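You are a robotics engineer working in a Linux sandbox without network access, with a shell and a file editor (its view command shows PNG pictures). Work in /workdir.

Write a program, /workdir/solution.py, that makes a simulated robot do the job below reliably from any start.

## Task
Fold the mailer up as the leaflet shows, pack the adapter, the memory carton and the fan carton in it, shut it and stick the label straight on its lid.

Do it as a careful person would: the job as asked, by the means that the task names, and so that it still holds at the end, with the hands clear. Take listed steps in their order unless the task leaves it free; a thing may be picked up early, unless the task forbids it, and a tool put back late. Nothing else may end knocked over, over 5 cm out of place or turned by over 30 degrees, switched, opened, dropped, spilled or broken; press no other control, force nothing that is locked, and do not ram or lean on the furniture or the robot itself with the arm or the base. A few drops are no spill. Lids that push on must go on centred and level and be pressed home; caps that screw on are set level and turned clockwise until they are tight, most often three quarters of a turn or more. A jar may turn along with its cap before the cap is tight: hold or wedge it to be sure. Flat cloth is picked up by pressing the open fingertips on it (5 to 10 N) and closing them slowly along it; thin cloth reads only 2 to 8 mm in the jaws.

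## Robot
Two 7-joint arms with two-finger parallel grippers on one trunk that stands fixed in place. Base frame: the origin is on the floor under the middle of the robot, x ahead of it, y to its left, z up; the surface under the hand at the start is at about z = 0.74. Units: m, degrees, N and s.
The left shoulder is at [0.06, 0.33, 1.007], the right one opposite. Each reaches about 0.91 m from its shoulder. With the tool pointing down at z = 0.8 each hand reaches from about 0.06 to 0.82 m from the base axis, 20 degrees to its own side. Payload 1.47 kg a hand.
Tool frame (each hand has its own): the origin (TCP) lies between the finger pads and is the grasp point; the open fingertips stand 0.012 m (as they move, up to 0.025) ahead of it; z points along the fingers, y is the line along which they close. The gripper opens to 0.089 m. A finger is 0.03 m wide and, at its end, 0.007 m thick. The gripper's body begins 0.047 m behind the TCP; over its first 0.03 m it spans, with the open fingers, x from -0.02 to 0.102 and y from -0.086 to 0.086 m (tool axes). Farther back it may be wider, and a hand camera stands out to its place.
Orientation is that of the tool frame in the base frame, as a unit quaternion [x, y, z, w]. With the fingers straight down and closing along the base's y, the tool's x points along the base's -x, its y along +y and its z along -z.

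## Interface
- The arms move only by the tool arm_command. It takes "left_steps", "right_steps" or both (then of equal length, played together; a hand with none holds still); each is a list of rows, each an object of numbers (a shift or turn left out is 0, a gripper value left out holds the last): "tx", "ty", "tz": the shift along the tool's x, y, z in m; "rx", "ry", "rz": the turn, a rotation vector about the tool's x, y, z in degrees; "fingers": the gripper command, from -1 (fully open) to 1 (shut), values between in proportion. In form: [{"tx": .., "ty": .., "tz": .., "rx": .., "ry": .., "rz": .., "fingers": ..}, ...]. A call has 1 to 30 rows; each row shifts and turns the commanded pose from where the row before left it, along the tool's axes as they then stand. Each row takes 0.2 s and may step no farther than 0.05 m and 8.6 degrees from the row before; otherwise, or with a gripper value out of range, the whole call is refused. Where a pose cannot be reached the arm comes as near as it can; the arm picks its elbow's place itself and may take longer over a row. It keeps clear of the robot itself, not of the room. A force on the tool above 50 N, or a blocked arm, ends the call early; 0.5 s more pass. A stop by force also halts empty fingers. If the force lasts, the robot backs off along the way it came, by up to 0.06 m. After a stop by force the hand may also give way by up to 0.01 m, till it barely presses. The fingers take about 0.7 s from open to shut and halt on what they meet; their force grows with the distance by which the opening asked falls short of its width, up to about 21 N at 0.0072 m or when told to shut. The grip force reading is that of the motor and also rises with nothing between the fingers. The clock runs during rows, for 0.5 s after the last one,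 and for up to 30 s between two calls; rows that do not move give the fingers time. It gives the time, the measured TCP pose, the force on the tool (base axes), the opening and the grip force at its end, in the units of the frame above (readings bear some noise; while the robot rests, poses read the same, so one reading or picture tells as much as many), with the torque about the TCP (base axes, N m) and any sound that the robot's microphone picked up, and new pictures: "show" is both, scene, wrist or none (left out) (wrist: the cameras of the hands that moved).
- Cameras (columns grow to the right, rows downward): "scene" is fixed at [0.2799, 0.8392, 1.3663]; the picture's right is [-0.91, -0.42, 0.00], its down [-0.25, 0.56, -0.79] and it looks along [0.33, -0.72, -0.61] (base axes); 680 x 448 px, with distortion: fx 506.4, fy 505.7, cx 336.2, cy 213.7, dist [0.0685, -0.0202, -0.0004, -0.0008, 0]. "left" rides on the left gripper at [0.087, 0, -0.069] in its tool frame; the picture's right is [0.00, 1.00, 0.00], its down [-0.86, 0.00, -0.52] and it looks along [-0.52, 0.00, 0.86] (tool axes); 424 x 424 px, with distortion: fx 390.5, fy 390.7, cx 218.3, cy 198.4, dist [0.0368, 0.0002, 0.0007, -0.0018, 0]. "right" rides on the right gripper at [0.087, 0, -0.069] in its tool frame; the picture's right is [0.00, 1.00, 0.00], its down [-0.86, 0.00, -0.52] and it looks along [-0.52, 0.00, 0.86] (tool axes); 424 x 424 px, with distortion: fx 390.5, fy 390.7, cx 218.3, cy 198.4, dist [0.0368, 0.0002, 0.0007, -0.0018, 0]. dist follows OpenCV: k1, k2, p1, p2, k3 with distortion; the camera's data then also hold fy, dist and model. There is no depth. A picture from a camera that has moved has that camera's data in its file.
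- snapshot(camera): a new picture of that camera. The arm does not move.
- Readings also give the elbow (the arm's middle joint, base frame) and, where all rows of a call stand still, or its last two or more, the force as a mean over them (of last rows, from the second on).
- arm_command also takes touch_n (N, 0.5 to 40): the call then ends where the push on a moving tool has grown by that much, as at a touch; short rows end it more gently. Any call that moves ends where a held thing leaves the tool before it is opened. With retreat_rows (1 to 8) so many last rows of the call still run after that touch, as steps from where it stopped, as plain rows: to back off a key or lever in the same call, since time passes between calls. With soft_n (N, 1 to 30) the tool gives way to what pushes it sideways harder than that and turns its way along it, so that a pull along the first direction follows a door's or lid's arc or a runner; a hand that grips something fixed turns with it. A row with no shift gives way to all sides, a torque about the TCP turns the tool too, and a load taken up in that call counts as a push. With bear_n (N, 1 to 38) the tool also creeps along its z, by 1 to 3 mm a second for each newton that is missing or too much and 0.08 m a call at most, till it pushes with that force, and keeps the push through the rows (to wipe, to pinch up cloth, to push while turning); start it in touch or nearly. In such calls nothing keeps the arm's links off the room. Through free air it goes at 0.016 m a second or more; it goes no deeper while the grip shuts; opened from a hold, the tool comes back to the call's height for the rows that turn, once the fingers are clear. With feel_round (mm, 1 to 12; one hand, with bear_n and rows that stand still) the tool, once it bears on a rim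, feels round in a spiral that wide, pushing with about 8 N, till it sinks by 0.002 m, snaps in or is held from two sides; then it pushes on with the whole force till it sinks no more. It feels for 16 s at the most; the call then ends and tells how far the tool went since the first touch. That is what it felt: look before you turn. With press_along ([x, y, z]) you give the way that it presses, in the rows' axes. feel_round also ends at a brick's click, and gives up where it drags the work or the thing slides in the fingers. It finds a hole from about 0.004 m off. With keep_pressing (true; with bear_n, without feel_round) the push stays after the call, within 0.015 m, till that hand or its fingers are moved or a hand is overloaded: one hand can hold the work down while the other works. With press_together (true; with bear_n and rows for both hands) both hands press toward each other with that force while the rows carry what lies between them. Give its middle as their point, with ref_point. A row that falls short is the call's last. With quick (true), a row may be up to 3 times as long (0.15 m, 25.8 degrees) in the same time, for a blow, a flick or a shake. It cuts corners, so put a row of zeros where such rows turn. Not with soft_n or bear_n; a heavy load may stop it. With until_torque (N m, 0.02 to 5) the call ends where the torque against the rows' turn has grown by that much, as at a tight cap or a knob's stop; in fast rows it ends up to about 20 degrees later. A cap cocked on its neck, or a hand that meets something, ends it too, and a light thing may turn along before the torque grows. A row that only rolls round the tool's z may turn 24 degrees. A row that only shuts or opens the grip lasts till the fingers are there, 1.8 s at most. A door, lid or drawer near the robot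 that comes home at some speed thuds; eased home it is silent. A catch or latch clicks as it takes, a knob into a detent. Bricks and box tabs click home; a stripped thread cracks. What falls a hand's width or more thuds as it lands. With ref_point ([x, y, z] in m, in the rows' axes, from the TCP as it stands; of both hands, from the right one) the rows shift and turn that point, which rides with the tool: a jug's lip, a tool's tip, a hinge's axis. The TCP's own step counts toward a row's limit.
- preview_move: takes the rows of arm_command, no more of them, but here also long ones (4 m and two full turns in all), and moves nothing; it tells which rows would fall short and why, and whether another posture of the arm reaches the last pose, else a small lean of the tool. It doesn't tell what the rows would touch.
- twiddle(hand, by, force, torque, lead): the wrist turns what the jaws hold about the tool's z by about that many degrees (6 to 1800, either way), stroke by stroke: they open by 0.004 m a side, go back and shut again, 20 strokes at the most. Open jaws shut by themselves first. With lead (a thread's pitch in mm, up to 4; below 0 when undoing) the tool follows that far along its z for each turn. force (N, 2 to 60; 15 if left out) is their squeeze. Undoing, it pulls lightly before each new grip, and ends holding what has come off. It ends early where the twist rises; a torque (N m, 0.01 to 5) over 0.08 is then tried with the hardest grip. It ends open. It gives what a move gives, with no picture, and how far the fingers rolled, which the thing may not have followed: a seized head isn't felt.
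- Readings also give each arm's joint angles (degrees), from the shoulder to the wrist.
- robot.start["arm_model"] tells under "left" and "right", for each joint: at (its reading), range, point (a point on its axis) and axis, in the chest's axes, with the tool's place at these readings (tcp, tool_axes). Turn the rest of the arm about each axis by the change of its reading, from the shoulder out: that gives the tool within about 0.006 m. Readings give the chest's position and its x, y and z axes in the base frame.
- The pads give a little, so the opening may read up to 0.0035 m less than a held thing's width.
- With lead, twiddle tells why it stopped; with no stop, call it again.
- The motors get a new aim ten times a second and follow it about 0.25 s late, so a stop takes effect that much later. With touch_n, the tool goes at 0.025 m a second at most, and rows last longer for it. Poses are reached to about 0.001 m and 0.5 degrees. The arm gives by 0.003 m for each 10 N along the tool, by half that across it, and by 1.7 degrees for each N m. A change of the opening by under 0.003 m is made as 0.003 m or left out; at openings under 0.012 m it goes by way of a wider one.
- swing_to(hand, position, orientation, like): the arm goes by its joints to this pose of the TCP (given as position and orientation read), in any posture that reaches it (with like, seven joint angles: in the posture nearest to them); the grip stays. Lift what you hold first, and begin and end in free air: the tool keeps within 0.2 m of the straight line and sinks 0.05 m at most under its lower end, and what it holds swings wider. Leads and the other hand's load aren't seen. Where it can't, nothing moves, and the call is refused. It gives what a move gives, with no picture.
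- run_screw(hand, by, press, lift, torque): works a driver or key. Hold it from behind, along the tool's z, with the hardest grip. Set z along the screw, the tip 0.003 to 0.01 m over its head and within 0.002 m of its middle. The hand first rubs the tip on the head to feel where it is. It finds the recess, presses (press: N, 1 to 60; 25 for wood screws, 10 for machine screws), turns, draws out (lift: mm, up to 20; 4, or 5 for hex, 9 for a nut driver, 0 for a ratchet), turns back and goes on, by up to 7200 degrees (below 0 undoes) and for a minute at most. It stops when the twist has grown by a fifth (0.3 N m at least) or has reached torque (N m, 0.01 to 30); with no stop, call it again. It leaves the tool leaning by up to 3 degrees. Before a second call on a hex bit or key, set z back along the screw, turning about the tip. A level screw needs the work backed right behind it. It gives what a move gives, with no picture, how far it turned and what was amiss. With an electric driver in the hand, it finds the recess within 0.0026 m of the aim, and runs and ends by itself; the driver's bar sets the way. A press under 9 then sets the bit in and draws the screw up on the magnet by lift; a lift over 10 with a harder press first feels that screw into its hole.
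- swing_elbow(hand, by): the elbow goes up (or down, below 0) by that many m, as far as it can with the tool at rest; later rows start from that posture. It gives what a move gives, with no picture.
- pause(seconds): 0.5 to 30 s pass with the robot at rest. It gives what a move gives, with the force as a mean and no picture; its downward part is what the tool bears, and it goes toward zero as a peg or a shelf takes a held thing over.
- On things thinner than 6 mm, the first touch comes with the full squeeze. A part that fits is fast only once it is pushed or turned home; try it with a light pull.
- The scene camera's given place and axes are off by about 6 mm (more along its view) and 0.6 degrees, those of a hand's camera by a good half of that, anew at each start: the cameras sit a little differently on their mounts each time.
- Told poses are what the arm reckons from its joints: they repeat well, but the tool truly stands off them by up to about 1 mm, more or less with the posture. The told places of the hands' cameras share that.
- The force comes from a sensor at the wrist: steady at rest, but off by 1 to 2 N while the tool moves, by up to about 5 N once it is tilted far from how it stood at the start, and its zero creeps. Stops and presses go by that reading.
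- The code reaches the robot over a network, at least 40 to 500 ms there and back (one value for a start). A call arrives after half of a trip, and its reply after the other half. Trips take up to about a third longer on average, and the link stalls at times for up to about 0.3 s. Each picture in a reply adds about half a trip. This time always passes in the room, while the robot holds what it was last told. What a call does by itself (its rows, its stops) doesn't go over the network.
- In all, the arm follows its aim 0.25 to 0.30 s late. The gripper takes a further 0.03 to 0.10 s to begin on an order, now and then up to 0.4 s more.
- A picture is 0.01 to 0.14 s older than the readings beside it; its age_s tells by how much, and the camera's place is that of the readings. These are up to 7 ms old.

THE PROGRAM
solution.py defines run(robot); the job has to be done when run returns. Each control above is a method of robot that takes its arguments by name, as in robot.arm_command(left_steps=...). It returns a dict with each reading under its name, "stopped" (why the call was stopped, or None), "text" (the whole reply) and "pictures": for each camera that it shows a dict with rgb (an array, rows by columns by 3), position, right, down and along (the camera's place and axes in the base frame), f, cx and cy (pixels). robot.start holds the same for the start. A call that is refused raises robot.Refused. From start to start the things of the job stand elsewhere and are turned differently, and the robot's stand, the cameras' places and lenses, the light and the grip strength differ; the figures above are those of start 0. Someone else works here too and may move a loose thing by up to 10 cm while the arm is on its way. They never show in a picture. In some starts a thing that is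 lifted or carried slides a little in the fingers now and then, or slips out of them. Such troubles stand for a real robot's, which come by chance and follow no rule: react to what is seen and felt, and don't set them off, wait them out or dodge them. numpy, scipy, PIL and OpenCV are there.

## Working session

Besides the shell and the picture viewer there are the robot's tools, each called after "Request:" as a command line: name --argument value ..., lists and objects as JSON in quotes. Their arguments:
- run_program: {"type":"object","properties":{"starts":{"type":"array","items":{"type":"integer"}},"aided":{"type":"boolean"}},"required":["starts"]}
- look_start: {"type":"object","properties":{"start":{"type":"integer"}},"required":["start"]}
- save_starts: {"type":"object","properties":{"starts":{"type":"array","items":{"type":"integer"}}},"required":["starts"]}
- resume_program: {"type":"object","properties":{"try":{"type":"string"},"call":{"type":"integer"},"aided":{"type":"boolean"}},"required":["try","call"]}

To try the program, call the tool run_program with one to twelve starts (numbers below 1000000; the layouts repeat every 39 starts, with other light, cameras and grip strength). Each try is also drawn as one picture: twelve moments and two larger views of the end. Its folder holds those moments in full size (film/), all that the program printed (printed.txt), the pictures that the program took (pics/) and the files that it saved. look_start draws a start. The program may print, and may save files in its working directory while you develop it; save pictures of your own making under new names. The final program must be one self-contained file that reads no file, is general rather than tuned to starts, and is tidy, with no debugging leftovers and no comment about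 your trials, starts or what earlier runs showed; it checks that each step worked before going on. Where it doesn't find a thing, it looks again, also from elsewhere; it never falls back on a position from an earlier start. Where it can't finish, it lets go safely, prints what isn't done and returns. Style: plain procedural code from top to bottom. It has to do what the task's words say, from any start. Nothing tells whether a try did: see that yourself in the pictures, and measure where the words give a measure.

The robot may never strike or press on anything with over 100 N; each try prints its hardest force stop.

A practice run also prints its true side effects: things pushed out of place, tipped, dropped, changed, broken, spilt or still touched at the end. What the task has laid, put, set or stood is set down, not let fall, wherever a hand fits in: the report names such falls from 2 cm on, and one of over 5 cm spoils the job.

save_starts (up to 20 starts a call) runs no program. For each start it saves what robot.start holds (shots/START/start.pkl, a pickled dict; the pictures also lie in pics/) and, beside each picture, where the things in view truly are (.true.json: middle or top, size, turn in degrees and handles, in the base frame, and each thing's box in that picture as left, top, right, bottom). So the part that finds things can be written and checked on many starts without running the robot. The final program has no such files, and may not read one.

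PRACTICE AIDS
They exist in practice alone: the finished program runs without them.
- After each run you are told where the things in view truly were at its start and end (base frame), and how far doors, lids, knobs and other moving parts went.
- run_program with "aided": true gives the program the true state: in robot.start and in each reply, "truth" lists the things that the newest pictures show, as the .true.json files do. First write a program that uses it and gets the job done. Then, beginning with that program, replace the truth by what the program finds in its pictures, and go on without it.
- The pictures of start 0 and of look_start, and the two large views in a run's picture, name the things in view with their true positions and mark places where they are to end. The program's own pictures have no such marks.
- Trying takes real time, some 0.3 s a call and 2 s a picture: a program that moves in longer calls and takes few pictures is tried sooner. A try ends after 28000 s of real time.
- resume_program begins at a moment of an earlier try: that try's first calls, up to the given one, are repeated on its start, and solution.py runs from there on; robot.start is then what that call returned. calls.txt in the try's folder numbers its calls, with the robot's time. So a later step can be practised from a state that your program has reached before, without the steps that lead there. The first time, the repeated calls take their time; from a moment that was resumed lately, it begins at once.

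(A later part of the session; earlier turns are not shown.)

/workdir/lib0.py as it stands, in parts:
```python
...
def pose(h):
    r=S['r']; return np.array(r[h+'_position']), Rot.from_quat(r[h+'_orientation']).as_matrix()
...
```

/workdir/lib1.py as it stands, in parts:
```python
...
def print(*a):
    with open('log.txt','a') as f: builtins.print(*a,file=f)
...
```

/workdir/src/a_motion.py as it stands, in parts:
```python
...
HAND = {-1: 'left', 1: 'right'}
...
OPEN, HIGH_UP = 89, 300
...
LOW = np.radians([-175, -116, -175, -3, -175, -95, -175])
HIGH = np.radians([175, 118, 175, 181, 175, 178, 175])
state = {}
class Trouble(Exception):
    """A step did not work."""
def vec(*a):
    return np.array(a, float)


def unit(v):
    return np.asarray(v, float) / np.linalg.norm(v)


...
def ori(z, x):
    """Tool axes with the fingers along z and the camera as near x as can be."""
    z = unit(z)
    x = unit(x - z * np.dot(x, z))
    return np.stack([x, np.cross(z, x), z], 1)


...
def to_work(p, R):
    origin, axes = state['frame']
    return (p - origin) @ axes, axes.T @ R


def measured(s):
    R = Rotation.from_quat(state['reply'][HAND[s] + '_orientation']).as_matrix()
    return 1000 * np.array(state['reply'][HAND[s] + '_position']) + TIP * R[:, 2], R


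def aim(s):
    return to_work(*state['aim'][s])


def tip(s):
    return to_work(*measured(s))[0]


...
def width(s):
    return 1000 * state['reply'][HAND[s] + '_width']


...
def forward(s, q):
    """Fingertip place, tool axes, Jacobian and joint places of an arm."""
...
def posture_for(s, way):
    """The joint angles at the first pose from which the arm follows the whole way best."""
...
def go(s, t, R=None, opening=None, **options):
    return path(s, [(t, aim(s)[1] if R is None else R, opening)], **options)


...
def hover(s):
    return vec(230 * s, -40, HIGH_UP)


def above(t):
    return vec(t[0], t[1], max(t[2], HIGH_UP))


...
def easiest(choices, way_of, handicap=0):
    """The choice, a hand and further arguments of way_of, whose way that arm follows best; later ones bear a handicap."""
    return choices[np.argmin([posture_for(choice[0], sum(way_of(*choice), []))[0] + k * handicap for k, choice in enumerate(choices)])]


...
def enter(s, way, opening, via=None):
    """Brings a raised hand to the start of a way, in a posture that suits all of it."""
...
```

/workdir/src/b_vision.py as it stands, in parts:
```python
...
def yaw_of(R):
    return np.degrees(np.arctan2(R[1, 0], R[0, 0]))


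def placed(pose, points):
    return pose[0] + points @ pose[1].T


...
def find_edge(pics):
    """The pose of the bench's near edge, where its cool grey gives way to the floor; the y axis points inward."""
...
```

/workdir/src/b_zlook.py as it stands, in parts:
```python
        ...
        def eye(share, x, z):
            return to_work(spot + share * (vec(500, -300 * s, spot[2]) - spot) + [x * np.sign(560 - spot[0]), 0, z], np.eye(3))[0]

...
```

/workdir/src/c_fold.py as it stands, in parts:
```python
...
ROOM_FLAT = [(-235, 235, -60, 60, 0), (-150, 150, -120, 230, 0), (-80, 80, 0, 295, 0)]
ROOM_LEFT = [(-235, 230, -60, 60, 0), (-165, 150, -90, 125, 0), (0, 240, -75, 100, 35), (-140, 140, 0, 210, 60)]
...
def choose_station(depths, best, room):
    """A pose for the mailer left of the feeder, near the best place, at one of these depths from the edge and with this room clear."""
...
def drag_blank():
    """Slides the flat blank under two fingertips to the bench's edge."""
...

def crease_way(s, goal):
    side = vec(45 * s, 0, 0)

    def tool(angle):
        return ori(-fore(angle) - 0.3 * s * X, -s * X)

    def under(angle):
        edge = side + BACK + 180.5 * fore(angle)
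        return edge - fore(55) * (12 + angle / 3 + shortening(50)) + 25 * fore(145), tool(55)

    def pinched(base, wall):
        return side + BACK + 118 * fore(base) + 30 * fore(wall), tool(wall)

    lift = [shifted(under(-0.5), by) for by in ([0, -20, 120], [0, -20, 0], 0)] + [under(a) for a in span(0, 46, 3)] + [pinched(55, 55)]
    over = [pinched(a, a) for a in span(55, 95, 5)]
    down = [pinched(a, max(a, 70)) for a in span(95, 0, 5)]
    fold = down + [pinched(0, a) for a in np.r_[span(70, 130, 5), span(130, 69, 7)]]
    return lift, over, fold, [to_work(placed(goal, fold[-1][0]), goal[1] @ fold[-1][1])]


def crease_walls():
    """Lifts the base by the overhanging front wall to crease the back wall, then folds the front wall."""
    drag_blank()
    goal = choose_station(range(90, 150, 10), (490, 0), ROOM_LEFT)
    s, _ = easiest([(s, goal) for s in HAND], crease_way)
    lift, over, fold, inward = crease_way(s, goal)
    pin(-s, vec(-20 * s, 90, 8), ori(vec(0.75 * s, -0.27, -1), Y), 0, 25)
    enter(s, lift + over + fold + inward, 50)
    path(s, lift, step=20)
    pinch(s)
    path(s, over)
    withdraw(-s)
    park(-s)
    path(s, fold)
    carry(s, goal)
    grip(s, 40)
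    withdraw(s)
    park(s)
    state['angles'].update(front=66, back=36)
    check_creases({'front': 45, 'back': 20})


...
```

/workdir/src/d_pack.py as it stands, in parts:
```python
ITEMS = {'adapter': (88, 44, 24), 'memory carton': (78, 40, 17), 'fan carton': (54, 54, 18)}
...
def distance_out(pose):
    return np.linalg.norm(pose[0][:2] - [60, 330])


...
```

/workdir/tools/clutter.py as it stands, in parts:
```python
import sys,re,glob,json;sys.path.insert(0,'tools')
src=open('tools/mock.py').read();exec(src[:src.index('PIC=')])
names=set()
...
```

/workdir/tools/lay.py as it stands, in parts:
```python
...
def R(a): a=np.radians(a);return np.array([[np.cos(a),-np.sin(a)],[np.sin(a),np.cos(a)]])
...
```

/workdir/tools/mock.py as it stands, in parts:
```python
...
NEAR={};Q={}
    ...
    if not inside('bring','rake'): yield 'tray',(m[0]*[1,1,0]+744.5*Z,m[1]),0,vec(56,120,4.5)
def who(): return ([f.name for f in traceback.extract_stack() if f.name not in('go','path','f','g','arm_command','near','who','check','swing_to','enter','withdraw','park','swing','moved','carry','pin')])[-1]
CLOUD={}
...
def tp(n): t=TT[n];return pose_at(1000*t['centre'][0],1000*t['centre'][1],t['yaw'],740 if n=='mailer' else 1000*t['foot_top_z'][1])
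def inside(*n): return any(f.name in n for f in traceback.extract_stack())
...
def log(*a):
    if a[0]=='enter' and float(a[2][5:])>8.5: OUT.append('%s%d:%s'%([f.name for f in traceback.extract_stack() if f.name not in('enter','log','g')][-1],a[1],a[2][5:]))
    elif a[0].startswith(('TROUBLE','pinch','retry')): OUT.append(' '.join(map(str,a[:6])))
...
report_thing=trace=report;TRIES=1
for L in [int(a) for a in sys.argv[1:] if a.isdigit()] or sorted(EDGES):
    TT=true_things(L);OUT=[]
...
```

```bash
cd /workdir && ./ed <<'E'
@a_
    """Grows near joint limits, with ... / 40)
=>
    """Grows near joint limits and singular postures, with a low elbow or wrist, a stretched arm and a flipped wrist."""
    J, places = forward(s, q)[2:]
    near = np.maximum(0, 0.6 - np.minimum(q - LOW, HIGH - q)) / 0.3
    stiff = max(0, 60 - np.linalg.svd(J, compute_uv=False)[-1]) / 18
    return (near @ near + (max(0, 0.95 - q[3]) / 0.2) ** 2 + (1300 - places[3][2]) / 60
            + 2 * (q[5] < 0) + stiff ** 2 + abs(q[2]) / 3 + max(0, 900 - places[5][2]) / 40)
E
./mk r1.py; cat > tools/cr.py <<'E'
import sys
src=open('tools/mock.py').read();exec(src[:src.index('for L in [int(a)')])
code=open('src/c_fold.py').read();code=code[code.index('def crease_way'):code.index('def crease_walls')]
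for L in [0,2,3,4,7,10,12,16,17,21,24,28,36]:
    TT=true_things(L)
    state.clear();state.update(things={n:tp(n) for n in [*ITEMS,'label']},packed=[],edge=find_edge(0)[0])
    fr=choose_station(range(55, 74, 6), (430, 0), ROOM_FLAT);goal=choose_station(range(90, 150, 10), (490, 0), ROOM_LEFT);state['frame']=fr
    o=[]
    for lean in map(float,sys.argv[1:]):
        exec(code.replace('- 0.3 * s','- %f * s'%lean));c=[]
        for s in HAND:
            W=sum(crease_way(s,goal),[]);t,R=W[-1];c.append(min(99,posture_for(s,W+[(t-70*R[:,2],R)])[0]))
        o.append('%4.1f/%4.1f'%tuple(c))
    print(L,fr[0][:2].round(),round(yaw_of(fr[1])),*o,flush=True)
E
python3 tools/cr.py -0.5 -0.25 0 0.3 0.7 1.1
```

```text
0 [421.  66.] -89  1.9/ 3.3  1.5/ 2.6  1.9/ 2.0 12.6/ 7.8  8.7/ 6.8 13.8/ 8.0
2 [ 428. -127.] -88 99.0/ 1.6  3.9/ 2.2  2.5/99.0 10.0/10.4  4.8/ 8.4  6.6/ 9.0
3 [481. -40.] -90 12.6/ 2.9  3.3/ 2.4  2.5/ 1.9  8.1/11.1  7.4/ 7.5  7.9/ 8.0
4 [359. 117.] -91  1.1/ 3.2  2.5/ 2.4 99.0/ 1.7 99.0/ 2.9 99.0/ 9.2 12.5/ 7.7
7 [525.  -5.] -90 99.0/99.0  5.6/ 4.4  2.9/ 2.8  8.1/ 8.5  6.6/ 6.3  7.8/ 7.9
10 [ 446. -103.] -89 99.0/ 1.9  3.8/ 1.6  2.5/ 3.0  3.9/11.2  5.3/ 8.8  7.0/ 8.8
12 [431. 168.] -94  1.8/99.0  4.2/99.0 99.0/ 2.9  8.6/ 2.6  8.3/ 5.7  9.5/ 6.5
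16 [ 514. -141.] -89 99.0/ 2.5 99.0/ 2.2 99.0/ 4.0  3.6/11.2  4.4/ 7.3  6.6/ 7.6
17 [457. 192.] -81  1.6/99.0  2.0/99.0  5.8/99.0 99.0/ 3.8  8.2/ 4.4  8.8/ 6.3
21 [527.  80.] -89  3.3/99.0  2.8/99.0  2.3/ 8.7  9.6/ 3.8  6.7/ 4.4  7.3/ 7.5
24 [ 408. -176.] -91 99.0/ 1.6 99.0/ 4.5  2.9/99.0  2.7/99.0  5.0/ 8.1  6.5/ 8.6
28 [387. -99.] -93  3.4/ 1.4  2.5/ 1.2  2.0/ 3.6  4.7/10.3  6.7/99.0  8.0/99.0
36 [378. -42.] -90  2.4/ 1.7  1.8/ 1.3  1.4/ 1.8  9.8/99.0 10.6/99.0 99.0/99.0
```

```bash
cd /workdir && ./ed <<'E'
@c_
def crease_way(s, goal):
=>
def crease_way(s, lean, goal):
@c_
- 0.3 * s * X, -s * X)
=>
+ lean * s * X, -s * X)
@c_
    return lift, over, fold, [to_work(placed(goal, fold[-1][0]), goal[1] @ fold[-1][1])]
=>
    t, R = to_work(placed(goal, fold[-1][0]), goal[1] @ fold[-1][1])
    return lift, over, fold, [(t, R), (t - 70 * R[:, 2], R)]
@c_
    drag_blank()
    goal = choose_station(range(90, 150, 10), (490, 0), ROOM_LEFT)
    s, _ = easiest([(s, goal) for s in HAND], crease_way)
    lift, over, fold, inward = crease_way(s, goal)
=>
    if state['angles'].get('front', 0) > 45:
        return
    drag_blank()
    goal = choose_station(range(90, 150, 10), (490, 0), ROOM_LEFT)
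    s, lean, _ = easiest([(s, lean, goal) for lean in (0, 0.25) for s in HAND], crease_way, 0.3)
    lift, over, fold, inward = crease_way(s, lean, goal)
@a_
    t, R = aim(s)
    go(s, t - distance * R[:, 2])
    state['aim'][s] = measured(s)
=>
    t, R = aim(s)
    with suppress(FellShort):
        go(s, t - distance * R[:, 2])
    state['aim'][s] = measured(s)
@a_
            raise Trouble('an arm fell short of its aim')
=>
            raise FellShort('an arm fell short of its aim')
@a_
    """A step did not work."""
=>
    """A step did not work."""


class FellShort(Trouble):
    """An arm could not take a pose."""
@a_
    go(s, aim(s)[0] * [1, 1, 0] + max(aim(s)[0][2], 200) * Z, step=45)
    go(s, hover(s), opening=OPEN, step=45)
=>
    """Raises a hand and takes it aside; where the arm cannot go straight, it changes its posture."""
    try:
        go(s, aim(s)[0] * [1, 1, 0] + max(aim(s)[0][2], 200) * Z, step=45)
        go(s, hover(s), opening=OPEN, step=45)
    except FellShort:
        with suppress(FellShort):
            go(s, above(aim(s)[0]))
        enter(s, [(hover(s), ori(-Z, Y))], OPEN)
E
./mk r1.py; sed -i 's/float(a\[2\]\[5:\])>8.5/float(a[2][5:])>6/' tools/mock.py; ./mockall | grep -v ^Stopped | cut -c1-200
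```

```text
0 fold_ears1:8.0
1 roll_side:hand/feeder=5
3 rake look-1:7.8 rake-1:10.3 rake
4 fold_ears1:9.3 look:arms=21 press:hand/feeder=1 roll_side:hand/feeder=11
7 rake
10 fold_ears:hand/item=11
11 fold_ears1:7.8
12 fold_ears1:7.6
13 look-1:6.8 fold_ears1:7.3
14 pin-1:10.9
15 look-1:6.3 roll_side-1:6.1
16 look-1:7.2 look-1:7.3 rake
17 look-1:8.4 look-1:8.4 look:arms=-5
20 press:hand/feeder=5
24 roll_side:hand/item=9
25 fold_ears1:6.8
26 roll_side:hand/feeder=2
27 fold_ears1:7.4
28 fold_ears-1:6.9 press:arm/feeder=4 press:hand/feeder=-2
31 fold_ears-1:6.6
32 fold_ears:hand/item=11
34 fold_ears1:6.2 roll_side:hand/feeder=12
35 fold_ears1:6.9
36 fold_ears-1:6.6
38 press:hand/feeder=-0
```

```bash
cd /workdir && ./ed <<'E'
@tools/mock.py
        else: Q[s]=q
=>
        else:
            Q[s]=q;sv=np.linalg.svd(forward(s,q)[2],compute_uv=False)[-1]
            if sv<16: k=who()+('.park' if inside('park') else '.wd' if inside('withdraw') else '.enter' if inside('enter') else '')+':sv%d'%s;NEAR[k]=min(NEAR.get(k,99),sv)
            if '-q' in sys.argv and sv<22: print(who(),to_work(p,R)[0].round(),to_work(p,R)[1][:,2],np.degrees(q).round(),'%.0f'%sv)
E
./mockall | grep -v ^Stopped | cut -c1-200; python3 tools/mock.py -q 4 11 14 | tr -s ' ' | head -50
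```

```text
0 fold_ears1:8.0
1 roll_side:hand/feeder=5
3 rake look-1:7.8 rake-1:10.3 rake
4 fold_ears1:9.3 look:arms=21 press:hand/feeder=1 fold_ears:sv1=16 roll_side:hand/feeder=11
7 rake
10 fold_ears:hand/item=11
11 fold_ears1:7.8
12 fold_ears1:7.6
13 look-1:6.8 fold_ears1:7.3
14 pin-1:10.9
15 look-1:6.3 roll_side-1:6.1
16 look-1:7.2 look-1:7.3 rake
17 look-1:8.4 look-1:8.4 look:arms=-5
20 press:hand/feeder=5
24 roll_side:hand/item=9
25 fold_ears1:6.8
26 roll_side:hand/feeder=2
27 fold_ears1:7.4
28 fold_ears-1:6.9 press:arm/feeder=4 press:hand/feeder=-2
31 fold_ears-1:6.6
32 fold_ears:hand/item=11
34 fold_ears1:6.2 roll_side:hand/feeder=12
35 fold_ears1:6.9
36 fold_ears-1:6.6
38 press:hand/feeder=-0
hold_front [102. -78. 127.] [-0.5 0.2 -0.8] [ 93. -1. -33. 146. 33. 2. 114.] 18
hold_front [ 77. -85. 92.] [-0.5 0.2 -0.8] [ 85. 10. -18. 138. 67. 0. 87.] 21
hold_front [ 77. -85. 92.] [-0.5 0.2 -0.8] [ 85. 10. -18. 138. 67. 0. 87.] 21
hold_front [ 60. -77. 63.] [-0.5 0.2 -0.8] [ 78. 18. -11. 130. 85. 0. 70.] 22
fold_ears [131. 50. 21.] [-0.5 0.3 -0.8] [ 24. 36. 34. 117. 74. -14. 58.] 16
The mailer is folded, packed, shut and labelled.
4 fold_ears1:9.3 look:arms=21 press:hand/feeder=1 fold_ears:sv1=16 roll_side:hand/feeder=11
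fold_ears [134. 17. 103.] [-0.5 0.4 -0.8] [ 21. 13. 23. 127. 115. -2. 8.] 20
fold_ears [139. 12. 131.] [-0.5 0.4 -0.8] [ 11. 7. 33. 133. 92. -2. 34.] 18
The mailer is folded, packed, shut and labelled.
11 fold_ears1:7.8
drag_blank [-230. -40. 300.] [ 0. 0. -1.] [ -1. 47. 26. 34. -19. 101. -21.] 18
The mailer is folded, packed, shut and labelled.
14 pin-1:10.9
```

```bash
cd /workdir && ./ed <<'E'
@a_
def hover(s):
    return vec(230 * s, -40, HIGH_UP)
=>
def from_shoulder(s, t):
    return (t - to_work(vec(60, -330 * s, 1007), np.eye(3))[0]) * [1, 1, 0]


def radial(s, t):
    return unit(from_shoulder(s, t))


def drawn_in(s, t, reach=540):
    """The place t, drawn toward the shoulder till it is within easy reach."""
    return t - radial(s, t) * max(0, np.linalg.norm(from_shoulder(s, t)) - reach)


def hover(s):
    return drawn_in(s, vec(230 * s, -40, HIGH_UP))
@b_z
def radial(s, t): ... * [1, 1, 0])


=>

@b_z
overhead + [eye * [s, 1, 1]]
=>
overhead + [drawn_in(s, eye * [s, 1, 1], 510)]
@d_
above(t - max(0, distance_out(pose) - 540) * radial(-1, t)))
=>
above(drawn_in(-1, t)))
@d_
34, above(t + pull))
=>
34, above(drawn_in(-1, t, 680)))
@f_
    if np.linalg.norm(tip(1) - aim(1)[0]) > 3:
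=>
    if np.linalg.norm(tip(1) - aim(1)[0]) > 3 or width(1) < 0.15:
E
sed -n 1,18p src/b_zlook.py; ./mk r1.py; ./mockall | grep -v ^Stopped | grep -E 'look|pin|rake-|TROUBLE|arms|Error' | cut -c1-200
```

```text
def gaze(eye, target, top):
    """Hand pose that puts its camera at eye, looking at target, with the picture's top toward top."""
    R = ori(target - eye, top) @ rot(Y, 31.2)
    return eye - R @ EYE, R



def picture(s):
    pic = state['robot'].snapshot(camera=HAND[s])['pictures'][HAND[s]]
    return develop(s, pic, hand_parts(measured(s), width(s))[2:] + hand_parts(measured(-s), width(-s)))


def look(s, eyes, target, turns=(0, -70, 70)):
    """Takes a picture of the target from each of these places."""
    def way_of(s, turn):
        return [[gaze(eye, target, rot(Z, turn) @ radial(s, eyes[0])) for eye in eyes]]
3 rake look-1:7.8 rake-1:10.3 rake
4 fold_ears1:9.3 look:arms=21 press:hand/feeder=1 fold_ears:sv1=16 roll_side:hand/feeder=11
13 look-1:6.8 fold_ears1:7.3
15 look-1:6.3 roll_side-1:6.1
16 look-1:7.2 look-1:7.3 rake
17 look-1:8.4 look-1:8.4 look:arms=-5
```

```bash
cd /workdir && python3 - <<'E'
import re
for f in ('src/b_zlook.py',):
    s=open(f).read();s=re.sub(r'\n{4,}','\n\n\n',s);open(f,'w').write(s)
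s=open('tools/mock.py').read()
s=s.replace("if f.name not in('enter','log','g')]","if f.name not in('enter','log','g','look')]").replace("'moved','carry','pin')","'moved','carry','pin','look','press')")
open('tools/mock.py','w').write(s)
E
./mk r1.py; python3 tools/mock.py -q 17 16 28 38 | tr -s ' ' | head -20
```

```text
roll_side [-89. -20. 54.] [-0. 0.4 -0.9] [-24. -2. 25. 156. -37. 5. 46.] 22
The mailer is folded, packed, shut and labelled.
17 find_thing-1:8.4 find_thing-1:8.4 survey:arms=-5
The mailer is folded, packed, shut and labelled.
16 survey-1:7.2 survey-1:7.3 rake
fold_ears [-139. 12. 131.] [ 0.5 0.4 -0.8] [ 46. -4. 1. 144. 109. -0. 21.] 20
roll_side [-84. -20. 113.] [ 0.3 0.4 -0.9] [-25. -5. 77. 149. 27. 3. 30.] 21
The mailer is folded, packed, shut and labelled.
28 fold_ears-1:6.9 overbend_back:arm/feeder=4 overbend_back:hand/feeder=-2
The mailer is folded, packed, shut and labelled.
38 overbend_back:hand/feeder=-0
```

```bash
cd /workdir && ./ed <<'E'
@c_
vec(-205 * s, 10, 3), ori(-Z, -s * X), 70, 14)
=>
vec(-205 * s, 0, 3), ori(-Z, -s * X), 70, 16)
E
./mk r1.py
```

```text
(no output)
```

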